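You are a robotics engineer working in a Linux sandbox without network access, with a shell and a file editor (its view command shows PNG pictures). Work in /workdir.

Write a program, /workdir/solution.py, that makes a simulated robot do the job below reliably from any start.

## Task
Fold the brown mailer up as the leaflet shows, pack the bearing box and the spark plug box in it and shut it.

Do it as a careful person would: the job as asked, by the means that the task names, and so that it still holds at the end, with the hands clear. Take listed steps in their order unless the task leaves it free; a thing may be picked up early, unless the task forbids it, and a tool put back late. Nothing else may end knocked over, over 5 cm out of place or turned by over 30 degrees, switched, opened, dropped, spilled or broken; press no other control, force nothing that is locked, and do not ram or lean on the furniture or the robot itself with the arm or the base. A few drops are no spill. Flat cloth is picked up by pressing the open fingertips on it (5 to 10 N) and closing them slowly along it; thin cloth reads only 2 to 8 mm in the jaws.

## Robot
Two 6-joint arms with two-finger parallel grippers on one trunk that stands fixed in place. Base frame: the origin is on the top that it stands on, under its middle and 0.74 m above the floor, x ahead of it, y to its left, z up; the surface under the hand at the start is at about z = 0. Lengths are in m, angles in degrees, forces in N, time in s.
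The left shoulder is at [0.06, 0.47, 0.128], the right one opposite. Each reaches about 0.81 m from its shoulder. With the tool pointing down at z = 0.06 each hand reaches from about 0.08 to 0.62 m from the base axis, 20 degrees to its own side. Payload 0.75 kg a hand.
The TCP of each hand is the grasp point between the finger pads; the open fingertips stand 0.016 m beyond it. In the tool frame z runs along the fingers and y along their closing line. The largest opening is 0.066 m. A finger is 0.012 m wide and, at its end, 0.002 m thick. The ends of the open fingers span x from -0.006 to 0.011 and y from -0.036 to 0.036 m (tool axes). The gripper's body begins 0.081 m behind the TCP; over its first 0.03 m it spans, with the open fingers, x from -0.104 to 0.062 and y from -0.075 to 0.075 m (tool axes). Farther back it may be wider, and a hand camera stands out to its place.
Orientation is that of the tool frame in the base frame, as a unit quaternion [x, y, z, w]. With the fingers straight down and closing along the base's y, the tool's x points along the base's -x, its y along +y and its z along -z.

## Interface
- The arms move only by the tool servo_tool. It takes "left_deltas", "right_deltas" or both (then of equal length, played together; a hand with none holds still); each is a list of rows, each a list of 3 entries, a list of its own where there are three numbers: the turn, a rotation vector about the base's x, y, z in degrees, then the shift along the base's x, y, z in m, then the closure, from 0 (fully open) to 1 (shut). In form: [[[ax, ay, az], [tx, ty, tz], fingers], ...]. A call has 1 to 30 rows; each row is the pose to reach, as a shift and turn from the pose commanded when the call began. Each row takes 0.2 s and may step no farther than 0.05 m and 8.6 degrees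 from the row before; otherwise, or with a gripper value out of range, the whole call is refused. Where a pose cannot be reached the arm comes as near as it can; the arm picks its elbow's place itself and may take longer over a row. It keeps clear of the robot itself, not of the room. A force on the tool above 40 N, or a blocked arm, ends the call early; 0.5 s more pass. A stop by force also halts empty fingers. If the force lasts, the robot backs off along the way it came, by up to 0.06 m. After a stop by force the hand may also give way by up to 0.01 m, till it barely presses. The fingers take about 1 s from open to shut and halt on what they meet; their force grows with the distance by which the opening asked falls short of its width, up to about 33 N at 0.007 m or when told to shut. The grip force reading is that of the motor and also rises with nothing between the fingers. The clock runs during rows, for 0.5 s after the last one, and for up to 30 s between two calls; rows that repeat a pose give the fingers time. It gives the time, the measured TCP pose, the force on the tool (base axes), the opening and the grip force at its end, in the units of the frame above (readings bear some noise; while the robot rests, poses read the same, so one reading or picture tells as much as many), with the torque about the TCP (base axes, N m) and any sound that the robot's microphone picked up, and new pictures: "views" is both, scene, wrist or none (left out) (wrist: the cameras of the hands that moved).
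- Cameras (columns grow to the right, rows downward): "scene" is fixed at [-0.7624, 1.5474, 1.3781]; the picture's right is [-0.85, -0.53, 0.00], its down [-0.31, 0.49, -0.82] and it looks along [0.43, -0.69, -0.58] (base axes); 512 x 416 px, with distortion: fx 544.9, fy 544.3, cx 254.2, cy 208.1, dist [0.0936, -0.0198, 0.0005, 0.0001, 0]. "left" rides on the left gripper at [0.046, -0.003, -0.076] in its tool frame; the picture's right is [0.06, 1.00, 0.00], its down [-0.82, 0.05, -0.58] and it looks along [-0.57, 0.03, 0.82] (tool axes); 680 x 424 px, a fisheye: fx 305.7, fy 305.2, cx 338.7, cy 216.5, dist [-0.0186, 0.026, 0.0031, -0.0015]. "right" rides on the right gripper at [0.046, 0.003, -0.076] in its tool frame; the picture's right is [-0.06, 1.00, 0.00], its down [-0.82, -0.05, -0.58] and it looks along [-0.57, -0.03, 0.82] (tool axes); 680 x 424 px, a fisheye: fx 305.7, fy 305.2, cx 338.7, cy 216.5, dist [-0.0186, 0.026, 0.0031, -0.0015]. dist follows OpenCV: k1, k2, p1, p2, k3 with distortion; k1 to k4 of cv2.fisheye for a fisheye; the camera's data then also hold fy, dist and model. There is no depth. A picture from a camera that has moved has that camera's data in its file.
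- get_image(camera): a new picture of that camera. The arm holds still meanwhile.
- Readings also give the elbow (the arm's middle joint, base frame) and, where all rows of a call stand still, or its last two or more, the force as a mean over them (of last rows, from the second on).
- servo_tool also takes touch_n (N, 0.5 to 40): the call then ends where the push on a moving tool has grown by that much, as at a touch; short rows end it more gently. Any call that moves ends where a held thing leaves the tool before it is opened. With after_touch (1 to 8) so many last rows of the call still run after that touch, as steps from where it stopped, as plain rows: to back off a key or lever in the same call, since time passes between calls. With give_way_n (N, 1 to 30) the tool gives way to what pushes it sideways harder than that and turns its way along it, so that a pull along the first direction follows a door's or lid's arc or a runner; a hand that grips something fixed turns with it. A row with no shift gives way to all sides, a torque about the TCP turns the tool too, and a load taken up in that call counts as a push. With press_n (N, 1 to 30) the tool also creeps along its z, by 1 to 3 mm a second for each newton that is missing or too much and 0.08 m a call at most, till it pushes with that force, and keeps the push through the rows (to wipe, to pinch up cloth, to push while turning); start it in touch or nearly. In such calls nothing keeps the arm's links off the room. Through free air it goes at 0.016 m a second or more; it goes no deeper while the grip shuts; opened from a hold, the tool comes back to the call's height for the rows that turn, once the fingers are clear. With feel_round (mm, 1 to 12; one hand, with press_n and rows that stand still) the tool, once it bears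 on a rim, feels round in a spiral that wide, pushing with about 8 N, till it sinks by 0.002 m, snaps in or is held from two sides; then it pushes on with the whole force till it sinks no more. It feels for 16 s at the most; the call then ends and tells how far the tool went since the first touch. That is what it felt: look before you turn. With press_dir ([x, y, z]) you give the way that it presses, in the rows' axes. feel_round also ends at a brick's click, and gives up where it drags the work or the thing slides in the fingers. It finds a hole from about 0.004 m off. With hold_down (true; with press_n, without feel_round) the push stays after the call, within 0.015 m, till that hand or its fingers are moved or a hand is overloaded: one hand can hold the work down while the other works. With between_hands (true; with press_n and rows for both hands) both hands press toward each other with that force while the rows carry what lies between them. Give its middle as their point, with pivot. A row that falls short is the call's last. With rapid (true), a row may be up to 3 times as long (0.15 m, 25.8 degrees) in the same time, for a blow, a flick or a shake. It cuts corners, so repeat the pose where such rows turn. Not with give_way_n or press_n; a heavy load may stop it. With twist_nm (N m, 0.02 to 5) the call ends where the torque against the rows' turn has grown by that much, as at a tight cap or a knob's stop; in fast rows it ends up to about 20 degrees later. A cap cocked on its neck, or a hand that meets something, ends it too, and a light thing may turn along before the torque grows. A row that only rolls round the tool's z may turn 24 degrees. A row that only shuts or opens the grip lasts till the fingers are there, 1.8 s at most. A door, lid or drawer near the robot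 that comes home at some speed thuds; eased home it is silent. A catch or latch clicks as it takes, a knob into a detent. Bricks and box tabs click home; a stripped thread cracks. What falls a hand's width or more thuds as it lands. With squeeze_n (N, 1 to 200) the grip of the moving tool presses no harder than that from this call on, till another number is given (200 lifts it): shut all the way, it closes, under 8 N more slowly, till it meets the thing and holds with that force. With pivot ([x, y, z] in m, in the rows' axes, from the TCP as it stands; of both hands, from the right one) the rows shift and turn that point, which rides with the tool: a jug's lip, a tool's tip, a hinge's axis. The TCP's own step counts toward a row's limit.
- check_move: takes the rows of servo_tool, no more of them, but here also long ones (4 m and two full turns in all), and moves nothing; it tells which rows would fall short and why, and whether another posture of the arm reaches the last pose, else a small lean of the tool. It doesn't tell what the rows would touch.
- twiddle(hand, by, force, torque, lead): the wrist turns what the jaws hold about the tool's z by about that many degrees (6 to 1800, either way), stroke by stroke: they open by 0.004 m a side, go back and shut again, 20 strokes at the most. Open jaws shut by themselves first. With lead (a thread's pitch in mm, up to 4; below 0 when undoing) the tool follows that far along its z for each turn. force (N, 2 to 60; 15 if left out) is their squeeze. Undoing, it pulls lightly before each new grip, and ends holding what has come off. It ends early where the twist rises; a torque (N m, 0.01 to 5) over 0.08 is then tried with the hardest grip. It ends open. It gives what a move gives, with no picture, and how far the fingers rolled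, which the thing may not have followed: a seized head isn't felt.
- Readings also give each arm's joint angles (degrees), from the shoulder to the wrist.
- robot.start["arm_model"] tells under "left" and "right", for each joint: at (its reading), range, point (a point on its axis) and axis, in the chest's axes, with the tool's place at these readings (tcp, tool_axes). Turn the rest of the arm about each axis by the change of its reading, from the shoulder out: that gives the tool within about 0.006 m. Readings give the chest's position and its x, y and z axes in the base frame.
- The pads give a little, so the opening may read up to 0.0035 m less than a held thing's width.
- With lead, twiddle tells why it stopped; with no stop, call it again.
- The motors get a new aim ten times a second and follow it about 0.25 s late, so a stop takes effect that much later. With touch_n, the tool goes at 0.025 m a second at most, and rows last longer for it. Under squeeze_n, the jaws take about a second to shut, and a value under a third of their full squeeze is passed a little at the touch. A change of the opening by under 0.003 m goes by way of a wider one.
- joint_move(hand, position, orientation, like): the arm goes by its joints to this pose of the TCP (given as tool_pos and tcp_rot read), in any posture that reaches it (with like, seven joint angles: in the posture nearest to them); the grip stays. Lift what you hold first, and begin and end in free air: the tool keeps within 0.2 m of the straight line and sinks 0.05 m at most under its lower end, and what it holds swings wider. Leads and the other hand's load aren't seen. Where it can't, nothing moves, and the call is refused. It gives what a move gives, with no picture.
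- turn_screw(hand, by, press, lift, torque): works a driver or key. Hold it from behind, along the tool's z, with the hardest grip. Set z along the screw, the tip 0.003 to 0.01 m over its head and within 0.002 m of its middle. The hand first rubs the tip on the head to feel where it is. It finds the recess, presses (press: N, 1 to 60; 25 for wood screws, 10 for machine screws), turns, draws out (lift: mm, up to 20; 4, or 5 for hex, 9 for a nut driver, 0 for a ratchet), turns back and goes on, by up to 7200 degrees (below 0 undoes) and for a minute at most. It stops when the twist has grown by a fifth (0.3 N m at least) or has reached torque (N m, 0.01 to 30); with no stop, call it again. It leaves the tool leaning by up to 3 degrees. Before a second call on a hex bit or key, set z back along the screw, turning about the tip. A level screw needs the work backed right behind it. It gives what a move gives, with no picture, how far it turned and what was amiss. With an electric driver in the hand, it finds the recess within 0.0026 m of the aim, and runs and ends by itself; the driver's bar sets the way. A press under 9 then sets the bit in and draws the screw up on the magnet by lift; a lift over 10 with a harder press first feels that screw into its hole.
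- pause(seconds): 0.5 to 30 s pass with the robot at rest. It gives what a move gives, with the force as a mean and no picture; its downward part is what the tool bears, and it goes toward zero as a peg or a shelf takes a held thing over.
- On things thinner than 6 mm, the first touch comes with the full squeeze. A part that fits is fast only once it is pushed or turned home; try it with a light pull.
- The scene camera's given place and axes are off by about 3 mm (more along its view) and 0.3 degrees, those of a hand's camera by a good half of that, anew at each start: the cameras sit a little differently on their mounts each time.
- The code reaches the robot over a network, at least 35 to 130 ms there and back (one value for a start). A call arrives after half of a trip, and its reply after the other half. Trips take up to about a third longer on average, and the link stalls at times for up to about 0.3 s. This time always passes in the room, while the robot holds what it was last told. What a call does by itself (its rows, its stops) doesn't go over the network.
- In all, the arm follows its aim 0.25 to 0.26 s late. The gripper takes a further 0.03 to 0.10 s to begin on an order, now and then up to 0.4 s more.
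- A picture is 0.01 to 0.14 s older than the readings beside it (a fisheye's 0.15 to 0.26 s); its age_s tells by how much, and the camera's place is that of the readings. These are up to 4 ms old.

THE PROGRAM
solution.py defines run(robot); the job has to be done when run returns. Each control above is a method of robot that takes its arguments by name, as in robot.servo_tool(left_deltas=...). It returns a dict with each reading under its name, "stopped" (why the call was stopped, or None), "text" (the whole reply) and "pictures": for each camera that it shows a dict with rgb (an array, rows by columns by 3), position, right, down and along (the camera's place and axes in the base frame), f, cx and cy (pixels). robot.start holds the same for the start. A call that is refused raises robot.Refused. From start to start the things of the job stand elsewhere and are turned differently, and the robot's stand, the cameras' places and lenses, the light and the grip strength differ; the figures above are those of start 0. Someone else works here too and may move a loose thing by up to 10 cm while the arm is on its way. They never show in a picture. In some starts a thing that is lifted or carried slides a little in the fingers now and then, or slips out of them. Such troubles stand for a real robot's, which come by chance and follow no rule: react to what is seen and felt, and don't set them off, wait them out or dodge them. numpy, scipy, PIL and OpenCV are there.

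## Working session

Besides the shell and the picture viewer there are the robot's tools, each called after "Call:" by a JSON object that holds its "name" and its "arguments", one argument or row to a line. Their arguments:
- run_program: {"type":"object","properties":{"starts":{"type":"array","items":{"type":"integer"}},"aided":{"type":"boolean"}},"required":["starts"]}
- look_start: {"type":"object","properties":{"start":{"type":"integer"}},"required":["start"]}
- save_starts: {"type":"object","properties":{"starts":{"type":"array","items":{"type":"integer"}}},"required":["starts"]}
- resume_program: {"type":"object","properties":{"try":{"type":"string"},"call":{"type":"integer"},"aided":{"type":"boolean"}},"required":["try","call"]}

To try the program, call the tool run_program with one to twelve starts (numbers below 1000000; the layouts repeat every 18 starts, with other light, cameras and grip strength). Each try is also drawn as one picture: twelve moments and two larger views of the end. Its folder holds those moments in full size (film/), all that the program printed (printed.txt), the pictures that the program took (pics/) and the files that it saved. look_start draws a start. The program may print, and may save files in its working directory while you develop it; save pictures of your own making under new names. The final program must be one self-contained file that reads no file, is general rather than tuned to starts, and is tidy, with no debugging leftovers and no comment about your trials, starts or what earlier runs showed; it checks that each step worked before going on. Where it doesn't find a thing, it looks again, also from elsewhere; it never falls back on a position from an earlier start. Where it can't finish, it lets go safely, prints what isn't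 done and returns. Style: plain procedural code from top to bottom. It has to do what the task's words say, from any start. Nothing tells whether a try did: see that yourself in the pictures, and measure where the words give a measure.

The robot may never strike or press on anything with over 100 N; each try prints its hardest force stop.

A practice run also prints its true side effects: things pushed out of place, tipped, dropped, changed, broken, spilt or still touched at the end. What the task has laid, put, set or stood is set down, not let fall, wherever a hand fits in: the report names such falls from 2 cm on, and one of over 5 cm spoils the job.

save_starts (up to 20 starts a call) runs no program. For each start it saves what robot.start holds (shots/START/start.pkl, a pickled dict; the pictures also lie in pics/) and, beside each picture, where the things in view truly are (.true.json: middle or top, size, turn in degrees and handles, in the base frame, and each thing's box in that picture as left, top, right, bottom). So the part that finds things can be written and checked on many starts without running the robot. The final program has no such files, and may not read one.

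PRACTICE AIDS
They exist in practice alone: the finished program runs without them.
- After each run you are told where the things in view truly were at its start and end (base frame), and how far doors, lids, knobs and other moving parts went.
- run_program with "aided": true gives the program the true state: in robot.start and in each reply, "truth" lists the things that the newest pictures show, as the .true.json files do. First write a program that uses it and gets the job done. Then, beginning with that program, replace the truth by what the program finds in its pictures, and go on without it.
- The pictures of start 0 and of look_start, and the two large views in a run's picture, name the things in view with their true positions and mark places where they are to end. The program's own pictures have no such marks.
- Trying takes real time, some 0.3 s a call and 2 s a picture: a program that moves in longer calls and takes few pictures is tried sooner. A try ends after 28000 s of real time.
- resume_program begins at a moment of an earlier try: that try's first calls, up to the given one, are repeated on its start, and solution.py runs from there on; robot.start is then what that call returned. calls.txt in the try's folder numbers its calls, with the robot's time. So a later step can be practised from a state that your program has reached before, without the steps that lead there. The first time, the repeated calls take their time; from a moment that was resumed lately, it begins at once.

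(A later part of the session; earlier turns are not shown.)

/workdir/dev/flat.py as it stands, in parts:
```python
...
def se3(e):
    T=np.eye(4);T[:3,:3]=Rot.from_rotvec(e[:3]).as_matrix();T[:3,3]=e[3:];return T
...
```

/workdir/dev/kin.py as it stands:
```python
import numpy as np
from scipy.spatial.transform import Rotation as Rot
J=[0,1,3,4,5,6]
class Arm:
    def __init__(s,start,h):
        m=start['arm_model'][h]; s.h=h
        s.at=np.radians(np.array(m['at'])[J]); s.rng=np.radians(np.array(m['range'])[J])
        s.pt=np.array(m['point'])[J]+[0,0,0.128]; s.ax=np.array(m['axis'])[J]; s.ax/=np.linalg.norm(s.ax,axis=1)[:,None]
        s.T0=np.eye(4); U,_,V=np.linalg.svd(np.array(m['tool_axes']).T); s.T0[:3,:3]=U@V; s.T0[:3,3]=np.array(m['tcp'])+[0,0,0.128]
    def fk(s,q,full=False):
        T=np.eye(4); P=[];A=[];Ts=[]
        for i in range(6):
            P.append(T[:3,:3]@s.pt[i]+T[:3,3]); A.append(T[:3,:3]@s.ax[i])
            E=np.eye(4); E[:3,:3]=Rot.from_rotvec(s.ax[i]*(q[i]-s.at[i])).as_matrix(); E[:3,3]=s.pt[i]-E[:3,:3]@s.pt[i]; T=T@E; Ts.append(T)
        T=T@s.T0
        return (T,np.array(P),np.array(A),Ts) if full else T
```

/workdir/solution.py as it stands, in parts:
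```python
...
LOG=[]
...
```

View /workdir/view/a.png

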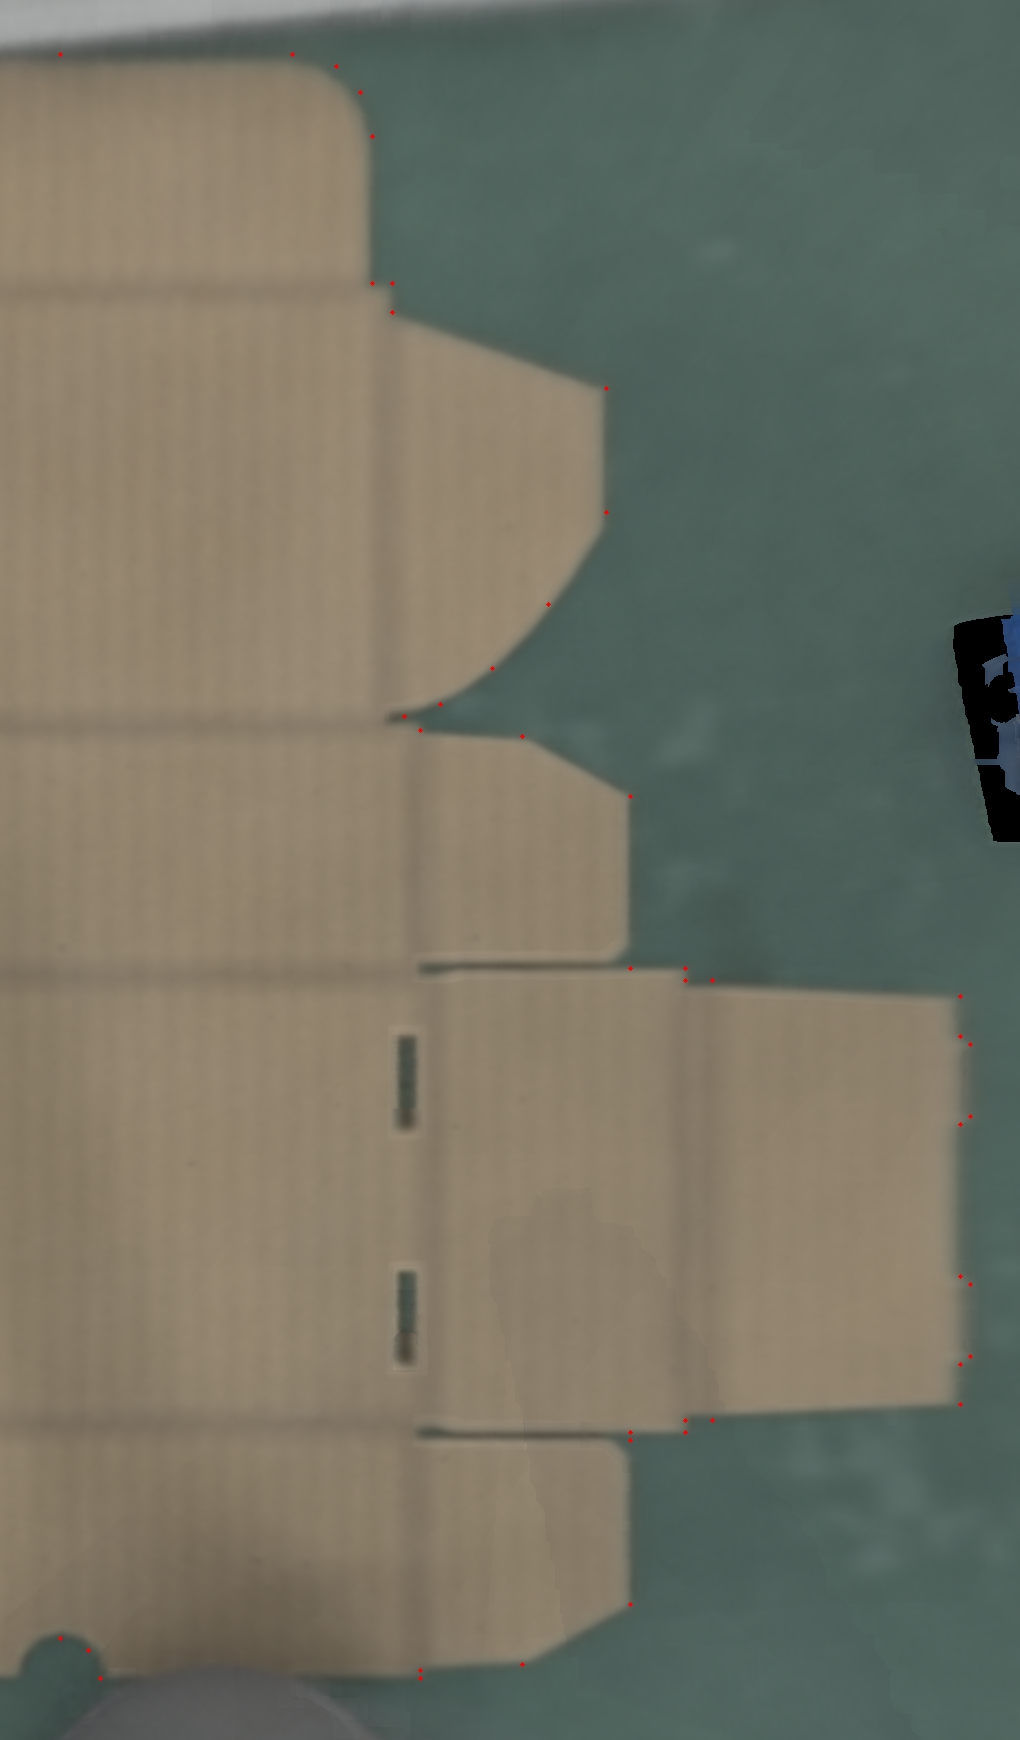

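```bash
cd /workdir/dev; cat > t2.py <<'E'
from flat import *
from kin import *
from scipy.optimize import least_squares
np.set_printoptions(suppress=True,linewidth=200,precision=2)
L=pickle.load(open('../runs/004_start3/log.pkl','rb')); st=L[0][2]
out=pickle.load(open('cal3.pkl','rb'))
for h in ('right','left'):
    A=Arm(st,h); D=[o for o in out if o[0]==h]
    def jac(q):
        T,P,Ax,Ts=A.fk(q,True); return np.vstack([np.cross(Ax,T[:3,3]-P).T,Ax.T]),T,P,Ax
    def grav(q):
        Jc,T,P,Ax=jac(q); m=[(0.8,(P[1]+P[2])/2,2),(0.7,(P[2]+P[4])/2,3),(0.9,(P[4]+T[:3,3])/2,5)]
        return np.array([sum(np.dot(np.cross(c-P[j],[0,0,-9.8*w]),Ax[j]) for w,c,l in m if j<l) for j in range(6)])
    for mode in ('off','off+mount','off+mount+base','off+mount+grav','all'):
        def res(x):
            r=[]
            for _,q,T,Tt,n,e,f,cmd in D:
                dq=np.radians(x[:6]+('grav' in mode or mode=='all')*x[12:18]*grav(q))
                E=A.fk(q+dq)@np.linalg.inv(A.fk(q))@T
                if 'mount' in mode or mode=='all': E=E@se3(np.r_[np.radians(x[6:9]),x[9:12]/1000])
                if 'base' in mode or mode=='all': E[:3,3]+=x[18:21]/1000
                r.append(np.r_[(E[:3,3]-Tt[:3,3])*1000,Rot.from_matrix(E[:3,:3]@Tt[:3,:3].T).as_rotvec(degrees=True)*4])
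            return np.r_[np.ravel(r),x*0.1]
        s=least_squares(res,np.zeros(21)); r=s.fun[:-21].reshape(-1,6)
        print(h,mode,'rms',np.sqrt((r**2).mean(0))/[1,1,1,4,4,4],'\n   ',s.x[:6],s.x[6:12],s.x[12:18],s.x[18:])
    for _,q,T,Tt,n,e,f,cmd in D[:16]:
        Jc=jac(q)[0]; d=np.r_[Tt[:3,3]-T[:3,3],Rot.from_matrix(Tt[:3,:3]@T[:3,:3].T).as_rotvec()]
        d2=np.r_[T[:3,3]-cmd[0],(Rot.from_matrix(T[:3,:3])*cmd[1].inv()).as_rotvec()]
        print('true-read',np.degrees(np.linalg.solve(Jc,d)),'read-cmd',np.degrees(np.linalg.solve(Jc,d2)),'tau',Jc[:3].T@f)
E
python3 t2.py
```

```text
right off rms [0.62 1.31 0.77 0.19 0.18 0.15] 
    [-0.64 -1.07  1.15  2.66 -1.05  0.2 ] [0. 0. 0. 0. 0. 0.] [0. 0. 0. 0. 0. 0.] [0. 0. 0.]
right off+mount rms [0.61 0.91 0.6  0.19 0.2  0.15] 
    [-0.67 -0.8   1.1   2.53 -1.23 -1.3 ] [-0.17  0.02  1.47  1.11  1.18 -1.76] [0. 0. 0. 0. 0. 0.] [0. 0. 0.]
right off+mount+base rms [0.66 0.61 0.6  0.18 0.19 0.11] 
    [-0.71 -0.73  0.31  2.48 -0.58 -0.62] [-0.13  0.04  0.98  1.05  1.49 -3.75] [-0. -0.  0. -0. -0.  0.] [-0.97 -0.86 -5.6 ]
right off+mount+grav rms [0.61 0.84 0.52 0.22 0.18 0.13] 
    [-0.7  -1.14  0.39  2.63 -1.14 -0.93] [-0.19  0.06  1.11  0.96  1.28 -0.83] [ 0.    0.03  0.2   0.61 -0.13  0.  ] [0. 0. 0.]
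right all rms [0.58 0.62 0.51 0.18 0.18 0.11] 
    [-0.69 -1.69  0.8   2.49 -0.44 -0.72] [-0.15  0.06  1.15  0.9   1.52 -4.26] [ 0.    0.08 -0.04  0.22 -0.31 -0.  ] [-0.07  1.04 -7.61]
true-read [-0.63 -1.12  1.07  2.59 -0.74  0.31] read-cmd [-0.71  1.15 -0.72  1.11  1.87 -0.86] tau [-0.71 -0.66 -4.15  0.02 -2.37 -0.  ]
true-read [-0.55 -1.35  1.63  2.73 -1.65  0.01] read-cmd [ 0.12 -0.69  0.28 -0.58  0.29  0.94] tau [ 0.19  0.52  4.04 -0.55  2.44  0.  ]
true-read [-0.62 -0.82  0.71  2.71 -0.88  0.24] read-cmd [-0.46  0.82 -0.13  0.66  0.2  -0.13] tau [-0.35  0.86 -3.29 -0.04 -2.62 -0.  ]
true-read [-0.85 -1.37  1.82  2.91 -1.5  -0.45] read-cmd [-0.17 -0.7   0.8   0.01 -0.29 -0.1 ] tau [ 1.39  1.38  4.66 -0.48  2.86  0.  ]
true-read [-0.59 -0.76  0.7   2.46 -0.81  0.44] read-cmd [-0.47 -1.24  1.04  0.62 -0.06 -0.15] tau [ 1.34  1.26  4.37 -0.21  2.57  0.  ]
true-read [-0.86 -1.19  1.61  2.86 -1.11 -0.29] read-cmd [-0.45 -0.33  0.    0.86  1.25  0.33] tau [ 1.    0.18  3.11 -0.3   2.37  0.  ]
true-read [-0.58 -0.76  0.32  2.39 -0.44  0.68] read-cmd [-0.07  0.84  0.15 -0.19 -0.27  0.39] tau [-1.83  0.17 -4.08  0.14 -2.82 -0.  ]
true-read [-0.54 -1.43  1.72  2.5  -1.46  0.28] read-cmd [-0.39 -0.25  0.34  1.05  0.01 -0.23] tau [ 1.11  1.15  4.21 -0.3   2.75  0.  ]
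true-read [-0.64 -1.02  0.9   2.52 -0.79  0.36] read-cmd [-0.9   1.54 -0.61  1.22  0.68 -0.38] tau [-0.99  0.68 -3.45  0.05 -2.75 -0.  ]
true-read [-0.9  -1.5   1.89  3.25 -1.32 -0.63] read-cmd [-0.73 -0.44 -0.05  1.09  1.6  -0.75] tau [ 0.16  0.16  3.43 -0.32  2.25  0.  ]
true-read [-0.74 -1.57  2.13  3.17 -1.79 -0.44] read-cmd [-0.5  -0.64  0.28  1.15  0.75 -0.89] tau [-0.13  1.13  4.14 -0.26  2.37  0.  ]
true-read [-0.4  -1.16  1.11  2.3  -0.95  0.68] read-cmd [-0.36  1.45 -0.78  1.06  1.22 -0.37] tau [-0.44  1.42 -1.81 -0.11 -2.05 -0.  ]
true-read [-0.63 -1.11  1.22  2.59 -1.24  0.16] read-cmd [ 0.17 -1.06  0.39 -0.07 -0.45  0.22] tau [-0.49 -2.17 -1.73  0.31 -0.25 -0.  ]
true-read [-0.49 -1.12  1.06  2.63 -1.06  0.41] read-cmd [-0.28  0.78 -0.28  0.71  0.88 -0.26] tau [-0.68  0.27 -2.67  0.04 -1.79 -0.  ]
true-read [-0.72 -0.76  0.64  2.79 -0.78  0.51] read-cmd [-0.13 -0.59  0.69 -0.02 -0.59  0.15] tau [-0.06  2.43  5.75 -0.23  3.78  0.  ]
true-read [-0.86 -0.58  0.33  3.05 -0.57  0.18] read-cmd [-0.    0.24  0.5  -0.34 -0.11  0.04] tau [ 0.11 -1.46 -3.6   0.22 -2.15 -0.  ]
left off rms [0.97 1.05 0.39 0.15 0.14 0.08] 
    [-0.03  0.11  0.49  0.43 -1.38  3.03] [0. 0. 0. 0. 0. 0.] [0. 0. 0. 0. 0. 0.] [0. 0. 0.]
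left off+mount rms [0.72 0.6  0.52 0.15 0.14 0.08] 
    [-0.   -0.19  0.51  0.49 -0.99  1.88] [-0.1  -0.18 -1.21 -1.31  0.94  2.21] [0. 0. 0. 0. 0. 0.] [0. 0. 0.]
left off+mount+base rms [0.68 0.5  0.43 0.14 0.12 0.08] 
    [-0.35  0.03  0.37  0.46 -1.05  1.75] [-0.01 -0.11 -1.01 -1.54  1.42  2.66] [ 0. -0.  0.  0. -0. -0.] [-3.5  -0.21  1.43]
left off+mount+grav rms [0.71 0.58 0.43 0.16 0.13 0.08] 
    [-0.02 -0.43  0.87  0.54 -0.96  1.61] [-0.12 -0.17 -1.47 -1.39  0.98  2.66] [-0.    0.03 -0.1   0.17  0.11  0.  ] [0. 0. 0.]
left all rms [0.69 0.49 0.42 0.14 0.12 0.08] 
    [-0.36 -0.03  0.7   0.48 -1.03  1.57] [-0.01 -0.12 -1.19 -1.55  1.47  2.88] [-0.    0.   -0.08  0.13  0.11  0.  ] [-3.46 -0.39  1.51]
true-read [-0.08  0.49 -0.05  0.44 -1.04  3.15] read-cmd [-0.93 -0.66  0.12  1.2   1.38 -1.16] tau [ 0.44  0.34  3.95 -0.22  2.29 -0.  ]
true-read [-0.01  0.22  0.26  0.34 -1.11  3.17] read-cmd [-0.21 -0.54  0.23  0.42  0.03 -0.74] tau [0.77 1.52 4.91 0.05 2.71 0.  ]
true-read [-0.11 -0.35  1.18  0.43 -1.58  2.83] read-cmd [ 0.37 -1.15  1.52 -0.55 -0.98  0.21] tau [ 0.7   2.43  5.71 -0.49  3.49  0.  ]
true-read [-0.12  0.03  0.66  0.54 -1.53  2.8 ] read-cmd [-0.31  1.22  0.19  0.23  0.07  0.18] tau [-0.92 -0.92 -5.37  0.27 -3.41 -0.  ]
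true-read [-0.2   0.04  0.62  0.51 -1.37  2.83] read-cmd [-0.27  0.88 -0.18  0.54 -0.3  -0.63] tau [-0.16  0.08 -3.87  0.24 -2.6  -0.  ]
true-read [-0.09  0.12  0.54  0.3  -1.32  3.04] read-cmd [ 0.11 -0.81  0.95 -0.36 -0.54  0.17] tau [-0.3   1.71  5.39 -0.56  3.13  0.  ]
true-read [ 0.25 -0.06  0.77  0.55 -1.76  3.18] read-cmd [-0.5   1.36 -0.21  0.7   1.04  0.09] tau [ 1.14  3.07  3.11 -0.42  0.61 -0.  ]
true-read [-0.5  -0.04  0.98  0.75 -2.    2.39] read-cmd [-0.31 -1.56  1.47  0.78 -0.1  -0.94] tau [-0.15  0.83  4.3   0.03  2.55  0.  ]
true-read [ 0.04  0.3   0.15  0.31 -1.18  3.34] read-cmd [-0.53  0.5  -0.41  1.28  1.17 -1.1 ] tau [-0.05 -0.46 -4.25  0.09 -2.44  0.  ]
true-read [ 0.09  0.1   0.52  0.49 -1.45  3.25] read-cmd [-0.17 -0.52  0.22  0.77  0.74 -0.05] tau [ 1.35  2.29  5.66 -0.13  3.38 -0.  ]
true-read [-0.01  0.05  0.62  0.56 -1.59  2.97] read-cmd [-0.6   1.89 -1.02  0.7   1.12 -0.25] tau [-1.53  0.2  -3.71  0.17 -2.76  0.  ]
true-read [-0.18 -0.01  0.77  0.55 -1.48  2.7 ] read-cmd [ 0.06  0.83  0.16  0.3  -0.38 -0.14] tau [-0.84  0.65 -3.53  0.36 -2.8  -0.  ]
true-read [ 0.65 -0.09  0.55 -0.44 -1.49  4.09] read-cmd [-0.41  0.3  -0.76  0.54  0.98 -0.31] tau [-0.89 -0.47 -4.17  0.01 -2.46 -0.  ]
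true-read [ 0.01  0.27  0.31  0.38 -1.5   3.04] read-cmd [-0.42 -1.43  0.5   0.28  0.55 -0.24] tau [-0.36 -1.99 -1.35  0.07 -0.32 -0.  ]
true-read [ 0.1   0.28  0.19  0.39 -1.12  3.34] read-cmd [-0.54 -0.72  0.66  1.08  0.17 -0.52] tau [-0.35  1.76  5.42 -0.17  3.19 -0.  ]
true-read [-0.02 -0.05  0.83  0.66 -1.73  2.73] read-cmd [-0.39  1.54  0.01  0.65  0.46 -0.57] tau [-0.8  -0.6  -4.88  0.65 -3.36  0.  ]
```

```bash
cd /workdir; cat dev/kin.py > solution.py; cat >> solution.py <<'E'
import pickle
def ik(A,T,q):
    q=q.copy()
    for i in range(30):
        F,P,Ax,_=A.fk(q,True); Jc=np.vstack([np.cross(Ax,F[:3,3]-P).T,Ax.T])
        d=np.r_[T[:3,3]-F[:3,3],Rot.from_matrix(T[:3,:3]@F[:3,:3].T).as_rotvec()]
        s=np.linalg.solve(Jc.T@Jc+1e-6*np.eye(6),Jc.T@d); q+=s*min(1,0.3/(abs(s).max()+1e-9))
    return q
def toolT(r,h):
    T=np.eye(4);T[:3,:3]=Rot.from_quat(r[h+'_tcp_rot']).as_matrix();T[:3,3]=r[h+'_tool_pos'];return T
def run(robot):
    r=robot.start; H=('left','right'); A={h:Arm(r,h) for h in H}; LOG=[]
    q={h:A[h].at.copy() for h in H}
    rng=np.random.default_rng(0)
    D=Rot.from_quat([0,1,0,0])
    def move(qn,n,hold=1):
        rows={}
        for h in H:
            T0=A[h].fk(q[h]); rows[h+'_deltas']=[]
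            for k in list(range(1,n+1))+[n]*hold:
                T=A[h].fk(q[h]+(qn[h]-q[h])*k/n)
                rows[h+'_deltas'].append([list(Rot.from_matrix(T[:3,:3]@T0[:3,:3].T).as_rotvec(degrees=True)),list(T[:3,3]-T0[:3,3]),0])
        r=robot.servo_tool(**rows,views='none'); q.update(qn); r.pop('pictures',0); LOG.append((dict(q),n,hold,r)); return r
    for pos,tilt,yaw in (([0.2,0.16,0.1],20,30),([0.28,0.2,0.15],0,0),([0.15,0.14,0.12],50,80),([0.2,0.3,0.1],10,60)):
        q0={}
        for h,s in zip(H,(1,-1)):
            T=np.eye(4);T[:3,3]=np.array(pos)*[1,s,1];T[:3,:3]=(Rot.from_euler('x',-s*tilt,degrees=True)*Rot.from_euler('z',-s*yaw,degrees=True)*D).as_matrix()
            q0[h]=ik(A[h],T,q[h])
        move(q0,18)
        for k in range(30):
            sc=np.radians([3,3,3,6,6,6])*(1 if k%3==0 else 0.3)
            qn={h:(q0[h] if k%3==0 else q[h])+rng.uniform(-1,1,6)*sc for h in H}
            move(qn,5 if k%3==0 else 2,hold=int(rng.integers(0,2))*3)
            if k%10==0: move(dict(q),3)
    pickle.dump((robot.start['arm_model'],LOG),open('log.pkl','wb'))
E
```

```text
(no output)
```

Call:
{"name": "run_program", "arguments": {
  "starts": [6]
}}

```text
start 6: the program ran to its end; ended at 221 s after 136 calls; force stops 0; side effects: none; picture: runs/005_start6/film.png
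truly, at the start (base frame, m): brown mailer middle [0.172, -0.004, 0.002], turned 59.0 degrees; bearing box middle [0.088, 0.333, 0.009], turned -26.0 degrees; brown mailer inside top [0.168, -0.002, 0.003], turned 59.0 degrees; spark plug box middle [0.18, -0.264, 0.011], turned 101.0 degrees; brown mailer front wall middle [0.247, -0.048, 0.002], turned to 0.0 degrees (shut 90.0, open 0.0); brown mailer right inner wall middle [0.27, 0.163, 0.002], turned to 0.0 degrees (shut 90.0, open 0.0); brown mailer right front ear middle [0.305, 0.051, 0.002], turned to -0.0 degrees (shut 90.0, open 0.0); brown mailer right wall top middle [0.253, 0.134, 0.002], turned to 0.0 degrees (shut 90.0, open 0.0); brown mailer right outer wall middle [0.235, 0.104, 0.002], turned to -0.0 degrees (shut 90.0, open 0.0); brown mailer left front ear middle [0.188, -0.147, 0.002], turned to -0.0 degrees (shut 90.0, open 0.0); brown mailer right back ear middle [0.156, 0.139, 0.002], turned to 0.0 degrees (shut 90.0, open 0.0); brown mailer left outer wall middle [0.108, -0.111, 0.002], turned to -0.0 degrees (shut 90.0, open 0.0); brown mailer left wall top middle [0.09, -0.141, 0.002], turned to 0.0 degrees (shut 90.0, open 0.0); brown mailer back wall middle [0.096, 0.041, 0.002], turned to -0.0 degrees (shut 90.0, open 0.0); brown mailer right lid wing middle [0.075, 0.176, 0.002], turned to 0.0 degrees (shut 90.0, open 0.0); brown mailer left inner wall middle [0.073, -0.171, 0.002], turned to 0.0 degrees (shut 90.0, open 0.0)
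truly, at the end (base frame, m): brown mailer middle [0.172, -0.004, 0.002], turned 59.0 degrees; bearing box middle [0.088, 0.333, 0.009], turned -26.0 degrees; brown mailer inside top [0.168, -0.002, 0.003], turned 59.0 degrees; spark plug box middle [0.18, -0.264, 0.011], turned 101.0 degrees; brown mailer left front ear middle [0.188, -0.147, 0.002], turned to -0.0 degrees (shut 90.0, open 0.0); brown mailer right lid wing middle [0.075, 0.176, 0.002], turned to 0.0 degrees (shut 90.0, open 0.0); brown mailer right back ear middle [0.156, 0.139, 0.002], turned to 0.0 degrees (shut 90.0, open 0.0); brown mailer right inner wall middle [0.27, 0.163, 0.002], turned to 0.0 degrees (shut 90.0, open 0.0); brown mailer left inner wall middle [0.073, -0.171, 0.002], turned to 0.0 degrees (shut 90.0, open 0.0); brown mailer right wall top middle [0.253, 0.134, 0.002], turned to 0.0 degrees (shut 90.0, open 0.0); brown mailer left wall top middle [0.09, -0.141, 0.002], turned to 0.0 degrees (shut 90.0, open 0.0); brown mailer right outer wall middle [0.235, 0.104, 0.002], turned to -0.0 degrees (shut 90.0, open 0.0); brown mailer left outer wall middle [0.108, -0.111, 0.002], turned to -0.0 degrees (shut 90.0, open 0.0); brown mailer front wall middle [0.247, -0.048, 0.002], turned to 0.0 degrees (shut 90.0, open 0.0); brown mailer lid middle [0.021, 0.085, 0.002], turned to -0.0 degrees (shut 90.0, open 0.0); brown mailer back wall middle [0.096, 0.041, 0.002], turned to -0.0 degrees (shut 90.0, open 0.0)
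truly, parts that move: brown mailer front wall turns from 90 (shut) to 0 (open) degrees: 0 at the start, 0 to 0 on the way, 0 at the end; brown mailer right inner wall turns from 90 (shut) to 0 (open) degrees: 0 at the start, 0 to 0 on the way, 0 at the end; brown mailer right front ear turns from 90 (shut) to 0 (open) degrees: -0 at the start, -0 to -0 on the way, -0 at the end; brown mailer right wall top turns from 90 (shut) to 0 (open) degrees: 0 at the start, 0 to 0 on the way, 0 at the end; brown mailer right outer wall turns from 90 (shut) to 0 (open) degrees: -0 at the start, -0 to -0 on the way, -0 at the end; brown mailer left front ear turns from 90 (shut) to 0 (open) degrees: -0 at the start, -0 to -0 on the way, -0 at the end; brown mailer right back ear turns from 90 (shut) to 0 (open) degrees: 0 at the start, 0 to 0 on the way, 0 at the end; brown mailer left outer wall turns from 90 (shut) to 0 (open) degrees: -0 at the start, -0 to -0 on the way, -0 at the end
```

```bash
cd /workdir/dev; cat > t3.py <<'E'
from kin import *
import pickle, cv2
np.set_printoptions(suppress=True,linewidth=200,precision=2)
am,L=pickle.load(open('../runs/005_start6/log.pkl','rb'))
img=np.full((900,1500,3),255,np.uint8)
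for hi,h in enumerate(('left','right')):
    C=np.degrees([l[0][h] for l in L]); Q=np.array([np.array(l[3][h+'_joint angles'])[J] for l in L]); E=Q-C
    dC=np.diff(C,axis=0,prepend=C[:1]); u=C[1:]-Q[:-1]
    for j in range(6):
        x0=250*j+125;y0=450*hi+225
        cv2.line(img,(x0-120,y0),(x0+120,y0),(0,0,0));cv2.line(img,(x0,y0-200),(x0,y0+200),(0,0,0))
        for t in (-2,-1,1,2): cv2.line(img,(x0-120,y0-80*t),(x0+120,y0-80*t),(200,200,200));cv2.line(img,(x0+25*t,y0-200),(x0+25*t,y0+200),(200,200,200))
        for k in range(1,len(L)):
            cv2.circle(img,(int(x0+25*np.clip(u[k-1,j],-4.5,4.5)),int(y0-80*E[k,j])),3,[(255,0,0),(0,160,0),(0,0,255),(0,160,200)][k//34],-1 if L[k][2] else 1)
    if hi==0:
        for k in range(0,14): print(L[k][1:3],dC[k],E[k],L[k][3]['time'])
cv2.imwrite('../view/a.png',img)
E
python3 t3.py
```

```text
(18, 1) [0. 0. 0. 0. 0. 0.] [-0.4   0.11  0.04  0.47  0.38 -0.11] 4.4
(5, 0) [ 0.82 -1.38 -2.75 -5.8   3.76  4.95] [-0.52 -0.01  1.    0.78  0.13 -0.66] 6.0
(3, 1) [0. 0. 0. 0. 0. 0.] [-0.52 -0.01  0.9   0.78  0.23 -0.66] 7.3
(2, 3) [-0.84  0.41 -0.58  1.31  0.15 -0.72] [-0.08 -0.42  0.58  0.27  0.48 -0.04] 8.9
(2, 3) [-0.21  0.89  0.87  0.67  0.54  0.68] [ 0.03 -1.31  0.21  0.   -0.07 -0.12] 10.5
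(5, 3) [ 2.83 -0.78  2.9   1.69 -3.32 -6.86] [-0.41 -0.63  0.11  0.81  0.55 -0.66] 12.7
(2, 3) [ 0.52 -0.47  0.68 -1.59 -0.59 -1.26] [-0.42 -0.17  0.03  0.8   0.54 -0.41] 14.3
(2, 0) [ 0.14 -0.36  0.31 -1.08  1.59 -0.49] [-0.57  0.2  -0.08  1.28  0.35 -0.92] 15.3
(5, 3) [-3.71  2.41  1.55 10.2  -2.61  6.78] [ 0.05 -1.81  0.47  0.09  0.26 -0.2 ] 17.5
(2, 3) [-0.69  0.41  0.77  1.68 -1.75  1.31] [ 0.04 -1.62  0.3   0.1   0.41  0.09] 19.1
(2, 3) [-0.04 -0.48  0.54  1.52 -0.84  0.14] [ 0.08 -1.14  0.16 -0.22  0.35  0.05] 20.6
(5, 3) [-1.73  0.9  -4.21 -3.45 -2.14 -0.45] [ 0.   -1.54  1.06  0.23  0.49 -0.3 ] 22.9
(2, 3) [-0.46  0.7  -0.49 -1.35 -0.76  0.31] [-0.13 -1.33  0.86  0.68  0.75 -0.61] 24.4
(3, 1) [0. 0. 0. 0. 0. 0.] [-0.13 -1.33  0.76  0.68  0.65 -0.51] 25.8
```

View /workdir/view/a.png

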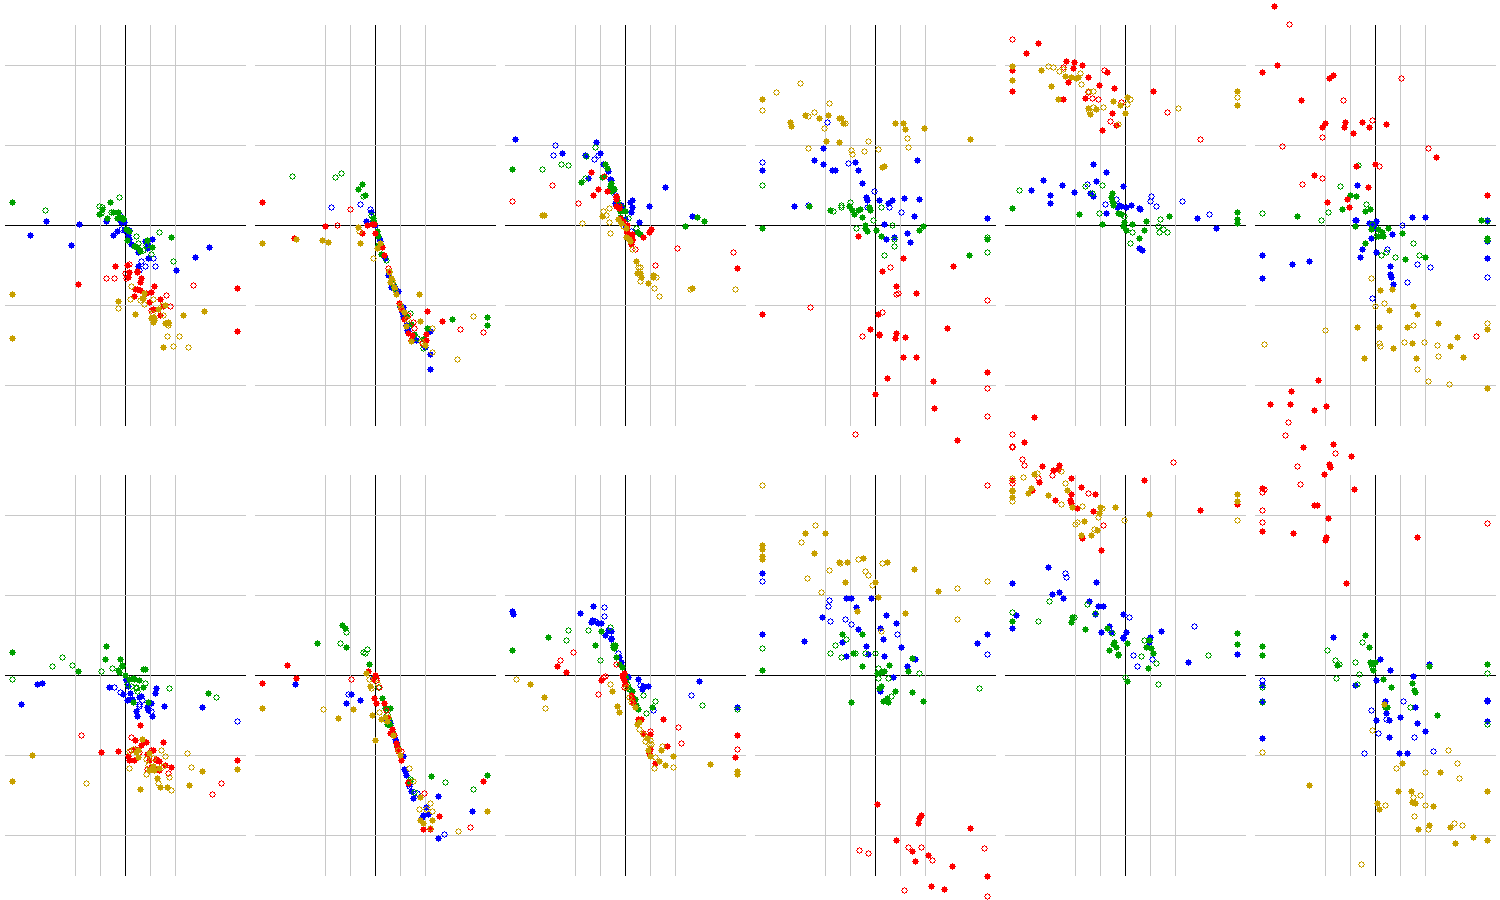

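```bash
cd /workdir/dev; cat > t3.py <<'E'
from kin import *
import pickle, cv2
np.set_printoptions(suppress=True,linewidth=200,precision=1)
am,L=pickle.load(open('../runs/005_start6/log.pkl','rb'))
std=set(L[0][3].keys())
A={h:Arm({'arm_model':am},h) for h in ('left','right')}
for k,l in enumerate(L):
    ex=[(a,l[3][a]) for a in l[3] if a not in std]
    if ex or l[3]['stopped']: print(k,ex,l[3]['stopped'])
for h in A:
  E=[]
  for k,l in enumerate(L):
    F=A[h].fk(l[0][h]); r=l[3]
    E.append(np.r_[(np.array(r[h+'_tool_pos'])-F[:3,3])*1000,(Rot.from_quat(r[h+'_tcp_rot'])*Rot.from_matrix(F[:3,:3]).inv()).as_rotvec(degrees=True)])
  E=np.array(E)
  for g in range(8): print(h,g,E[g*17:g*17+17].mean(0),E[g*17:g*17+17].std(0))
print([round(L[k][3]['time']-L[k-1][3]['time'],1) for k in (34,68,102)])
print(L[68][3]['text'])
E
python3 t3.py
```

```text
2 [('left_mean force', [1.28, 0.05, -8.14]), ('right_mean force', [0.76, 0.87, 2.0])] None
3 [('left_mean force', [-3.5, 2.72, -6.0]), ('right_mean force', [-0.58, 0.05, -4.5])] None
4 [('left_mean force', [0.7, -2.28, 4.05]), ('right_mean force', [2.22, 5.37, -4.72])] None
5 [('left_mean force', [2.82, -4.53, 1.66]), ('right_mean force', [-5.43, -10.32, -0.79])] None
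6 [('left_mean force', [5.52, -8.08, 0.5]), ('right_mean force', [-4.82, -7.64, 0.37])] None
8 [('left_mean force', [0.26, -1.62, 5.96]), ('right_mean force', [7.25, 10.81, -2.44])] None
9 [('left_mean force', [-0.1, -1.52, 6.39]), ('right_mean force', [-1.61, -4.09, -4.27])] None
10 [('left_mean force', [2.5, -3.71, 3.23]), ('right_mean force', [-5.91, -9.56, -2.66])] None
11 [('left_mean force', [-6.41, 8.49, -0.39]), ('right_mean force', [1.2, 2.17, -5.58])] None
12 [('left_mean force', [-6.44, 8.56, -0.33]), ('right_mean force', [0.09, -0.42, -1.89])] None
13 [('left_mean force', [-5.85, 7.89, -0.02]), ('right_mean force', [0.19, 0.12, -1.9])] None
14 [('left_mean force', [0.66, 0.06, 0.18]), ('right_mean force', [-4.97, -9.28, -1.23])] None
17 [('left_mean force', [3.86, -4.5, 1.88]), ('right_mean force', [5.19, 12.11, 0.92])] None
18 [('left_mean force', [2.06, -1.01, 5.15]), ('right_mean force', [-4.75, -9.96, -3.68])] None
19 [('left_mean force', [2.63, -4.9, 1.82]), ('right_mean force', [-2.12, -6.67, -2.15])] None
21 [('left_mean force', [-0.68, 3.73, -0.47]), ('right_mean force', [2.75, 5.91, 3.71])] None
22 [('left_mean force', [-4.95, 7.83, -1.99]), ('right_mean force', [3.71, 3.56, 4.37])] None
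23 [('left_mean force', [0.48, -2.43, 2.94]), ('right_mean force', [5.68, 9.46, -1.14])] None
24 [('left_mean force', [-0.8, -1.69, 2.24]), ('right_mean force', [5.62, 8.84, -1.42])] None
25 [('left_mean force', [6.9, -10.28, -0.28]), ('right_mean force', [-2.13, -1.67, 1.73])] None
27 [('left_mean force', [4.06, -4.61, -2.69]), ('right_mean force', [-6.12, -9.14, -3.11])] None
28 [('left_mean force', [-4.54, 9.17, -2.96]), ('right_mean force', [3.93, 5.0, 4.01])] None
29 [('left_mean force', [-4.76, 9.31, -1.71]), ('right_mean force', [2.02, 2.89, 4.17])] None
31 [('left_mean force', [-0.17, -2.14, 0.56]), ('right_mean force', [0.36, 0.0, -9.76])] None
32 [('left_mean force', [3.86, -3.85, 0.79]), ('right_mean force', [-1.92, -4.73, -7.13])] None
36 [('left_mean force', [2.24, -1.35, -5.07]), ('right_mean force', [-8.38, -8.62, -4.85])] None
38 [('left_mean force', [-5.52, 5.62, -4.08]), ('right_mean force', [-8.66, -9.29, -4.94])] None
39 [('left_mean force', [-0.1, -0.52, 3.42]), ('right_mean force', [7.43, 7.44, 0.04])] None
40 [('left_mean force', [0.18, -1.98, 3.96]), ('right_mean force', [6.72, 7.68, 1.39])] None
42 [('left_mean force', [0.48, 0.78, -3.85]), ('right_mean force', [0.81, 0.33, -7.74])] None
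46 [('left_mean force', [4.92, -7.21, 2.09]), ('right_mean force', [2.68, 4.01, 4.64])] None
47 [('left_mean force', [3.57, -5.82, 1.16]), ('right_mean force', [2.37, 3.5, 4.29])] None
48 [('left_mean force', [8.16, -8.72, 0.65]), ('right_mean force', [4.28, 5.82, 4.7])] None
50 [('left_mean force', [3.7, -6.5, 1.63]), ('right_mean force', [-4.32, -6.94, -4.71])] None
51 [('left_mean force', [2.07, -4.04, -2.19]), ('right_mean force', [2.0, 0.9, -1.92])] None
53 [('left_mean force', [-4.09, 3.8, -6.31]), ('right_mean force', [9.85, 10.12, 0.82])] None
55 [('left_mean force', [-0.23, 0.1, 2.65]), ('right_mean force', [-8.08, -8.44, -2.55])] None
57 [('left_mean force', [-5.3, 4.04, -1.13]), ('right_mean force', [-4.03, -6.31, -7.0])] None
58 [('left_mean force', [-5.68, 4.55, -1.37]), ('right_mean force', [-3.45, -5.15, -6.45])] None
61 [('left_mean force', [2.23, -2.91, -0.44]), ('right_mean force', [0.33, 0.91, -0.07])] None
63 [('left_mean force', [-2.07, 3.96, -3.32]), ('right_mean force', [-0.8, -1.74, -1.85])] None
64 [('left_mean force', [5.67, -5.09, -1.56]), ('right_mean force', [1.5, 0.49, -3.03])] None
65 [('left_mean force', [0.93, 0.21, 3.25]), ('right_mean force', [6.44, 8.35, -1.38])] None
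66 [('left_mean force', [-3.73, 6.4, 0.66]), ('right_mean force', [5.48, 7.0, 1.24])] None
70 [('left_mean force', [0.43, -1.33, 3.82]), ('right_mean force', [6.91, 8.37, -1.79])] None
71 [('left_mean force', [2.88, -3.96, 1.19]), ('right_mean force', [3.8, 10.56, -2.54])] None
72 [('left_mean force', [-4.16, 6.41, -1.37]), ('right_mean force', [-0.18, -0.48, -1.76])] None
74 [('left_mean force', [0.74, -1.67, -4.58]), ('right_mean force', [0.73, -1.15, -2.45])] None
75 [('left_mean force', [-2.01, -2.72, -6.25]), ('right_mean force', [-1.54, -2.45, -2.08])] None
77 [('left_mean force', [-1.39, 1.19, -1.62]), ('right_mean force', [2.34, 4.03, 1.15])] None
78 [('left_mean force', [-0.69, -3.65, -0.43]), ('right_mean force', [3.73, 6.94, 1.3])] None
80 [('left_mean force', [0.71, 1.03, 3.72]), ('right_mean force', [3.39, 0.14, 5.27])] None
81 [('left_mean force', [0.74, 2.24, 2.42]), ('right_mean force', [2.7, -0.38, 4.88])] None
82 [('left_mean force', [-3.2, 0.6, 2.05]), ('right_mean force', [-3.63, -7.13, 0.59])] None
83 [('left_mean force', [0.69, -0.92, -7.7]), ('right_mean force', [-1.95, 1.82, -8.19])] None
84 [('left_mean force', [2.52, -2.55, -5.95]), ('right_mean force', [-2.36, 1.99, -8.22])] None
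87 [('left_mean force', [2.49, -3.55, -0.66]), ('right_mean force', [3.47, 8.35, -0.25])] None
88 [('left_mean force', [5.33, -10.2, -2.03]), ('right_mean force', [-1.37, -0.72, -2.46])] None
89 [('left_mean force', [0.1, -4.45, 2.73]), ('right_mean force', [-6.66, -8.77, -2.5])] None
92 [('left_mean force', [-1.27, -0.39, 4.3]), ('right_mean force', [-3.72, -7.67, -1.52])] None
93 [('left_mean force', [0.82, -4.08, -4.35]), ('right_mean force', [3.82, 11.95, -2.94])] None
94 [('left_mean force', [0.62, -0.95, -5.45]), ('right_mean force', [3.22, 3.64, -0.34])] None
95 [('left_mean force', [1.23, 1.37, -4.73]), ('right_mean force', [3.81, 3.41, 1.98])] None
97 [('left_mean force', [-0.44, -1.41, 4.9]), ('right_mean force', [1.63, 1.63, 0.12])] None
99 [('left_mean force', [-3.36, 5.1, 0.95]), ('right_mean force', [0.08, 4.66, -5.62])] None
101 [('left_mean force', [-1.69, 5.32, -2.66]), ('right_mean force', [1.91, 3.99, -4.07])] None
104 [('left_mean force', [-4.74, 5.8, -3.05]), ('right_mean force', [1.25, -0.8, 7.08])] None
108 [('left_mean force', [-3.91, 2.55, -0.53]), ('right_mean force', [4.66, 4.82, -0.32])] None
110 [('left_mean force', [6.98, -8.0, 2.0]), ('right_mean force', [0.4, -0.64, -6.3])] None
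111 [('left_mean force', [6.71, -4.37, -0.92]), ('right_mean force', [0.42, 1.14, -5.87])] None
114 [('left_mean force', [4.58, -5.42, -1.01]), ('right_mean force', [3.5, 2.79, 3.15])] None
115 [('left_mean force', [4.51, -4.66, -2.13]), ('right_mean force', [3.22, 2.84, 2.76])] None
117 [('left_mean force', [-5.5, 6.04, -3.39]), ('right_mean force', [9.32, 7.39, -0.1])] None
118 [('left_mean force', [-2.15, 2.85, -0.16]), ('right_mean force', [7.74, 8.86, -0.17])] None
121 [('left_mean force', [-4.11, 2.25, -6.6]), ('right_mean force', [-2.81, -1.75, -5.82])] None
123 [('left_mean force', [6.42, -8.88, 0.79]), ('right_mean force', [1.88, 0.12, 4.49])] None
125 [('left_mean force', [-3.24, 2.66, 1.08]), ('right_mean force', [0.12, 1.26, 3.96])] None
126 [('left_mean force', [-3.05, 1.83, 0.93]), ('right_mean force', [0.08, 0.45, 3.32])] None
129 [('left_mean force', [6.75, -4.98, 0.01]), ('right_mean force', [-7.71, -6.16, -5.13])] None
130 [('left_mean force', [-5.07, 7.29, -1.75]), ('right_mean force', [8.12, 8.06, 2.52])] None
132 [('left_mean force', [4.73, -3.42, -4.37]), ('right_mean force', [1.14, -0.49, -6.92])] None
133 [('left_mean force', [8.06, -6.97, -0.13]), ('right_mean force', [8.68, 6.94, 2.46])] None
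134 [('left_mean force', [-2.94, 4.27, -5.53]), ('right_mean force', [-0.49, 1.57, -8.12])] None
left 0 [-1.8  2.8  1.4 -0.1  0.3  0. ] [1.5 1.7 4.3 0.6 0.5 0.2]
left 1 [-1.1  2.6  1.5 -0.2  0.2  0.1] [1.3 1.4 3.5 0.6 0.4 0.2]
left 2 [-1.3  1.7 -0.1  0.1  0.2 -0. ] [1.3 1.9 4.8 0.8 0.6 0.4]
left 3 [-1.6  1.8  1.5 -0.1 -0.1  0. ] [1.2 1.5 4.1 0.5 0.6 0.2]
left 4 [-1.2  2.   2.6 -0.1  0.8 -0.6] [1.4 1.6 4.5 0.7 0.4 0.3]
left 5 [-1.8  2.4  2.9 -0.3  0.8 -0.6] [1.4 1.7 3.9 0.6 0.4 0.2]
left 6 [-2.2  2.2  4.2 -0.5  1.1 -0. ] [1.3 1.4 1.9 0.4 0.4 0.2]
left 7 [-1.6  1.8  5.2 -0.6  0.9  0.1] [1.6 1.4 2.1 0.3 0.4 0.3]
right 0 [-1.6 -2.7  3.5  0.2  0.3 -0. ] [1.7 1.6 3.4 0.6 0.4 0.3]
right 1 [-1.5 -2.6  4.6  0.4  0.3 -0. ] [1.1 1.7 3.4 0.5 0.3 0.2]
right 2 [-1.4 -1.7  3.  -0.1 -0.1 -0.1] [1.1 1.4 4.3 0.6 0.6 0.3]
right 3 [-1.1 -0.9  2.5  0.1  0.1  0.1] [1.7 1.7 2.9 0.4 0.3 0.2]
right 4 [-1.4 -1.7  4.5  0.   1.   0.8] [0.8 1.8 4.4 0.6 0.3 0.3]
right 5 [-1.4 -2.1  3.9 -0.   1.1  0.8] [1.5 1.7 3.6 0.5 0.3 0.2]
right 6 [-1.1 -1.4  7.5  0.7  0.9  0.2] [1.9 1.3 3.1 0.5 0.6 0.3]
right 7 [-1.8 -1.5  6.8  0.6  1.   0.1] [2.  1.9 3.4 0.6 0.7 0.2]
[4.4, 4.4, 4.4]
time: 116.4
left_tool_pos: [0.1499, 0.1403, 0.1204]
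left_tcp_rot: [0.582, 0.696, -0.328, 0.262]
left_contact_force: [8.1, -9.0, -2.2]
left_wrist_torque: [-0.02, 0.28, -0.17]
left_opening: 0.066
left_finger_force: 0.0
left_joint angles: [62.2, -18.3, 0.0, 145.6, 73.0, 22.8, -80.1]
left_elbow: [0.0421, 0.503, 0.432]
right_tool_pos: [0.1493, -0.1401, 0.123]
right_tcp_rot: [-0.585, 0.693, 0.331, 0.261]
right_contact_force: [7.5, 10.0, 0.5]
right_wrist_torque: [-0.07, 0.15, 0.37]
right_opening: 0.066
right_finger_force: 0.2
right_joint angles: [62.0, -18.7, 0.0, 145.4, 72.3, 23.5, -79.6]
right_elbow: [0.0408, -0.5051, 0.4309]
left joints allow a turn about the tool's z of: [90.0, -250.0]
right joints allow a turn about the tool's z of: [250.0, -90.0]
chest position: [0.0002, 0.0, 0.128]
chest axes: [[1.0, 0.0, 0.0], [0.0, 1.0, 0.0], [0.0, 0.0, 1.0]]
```

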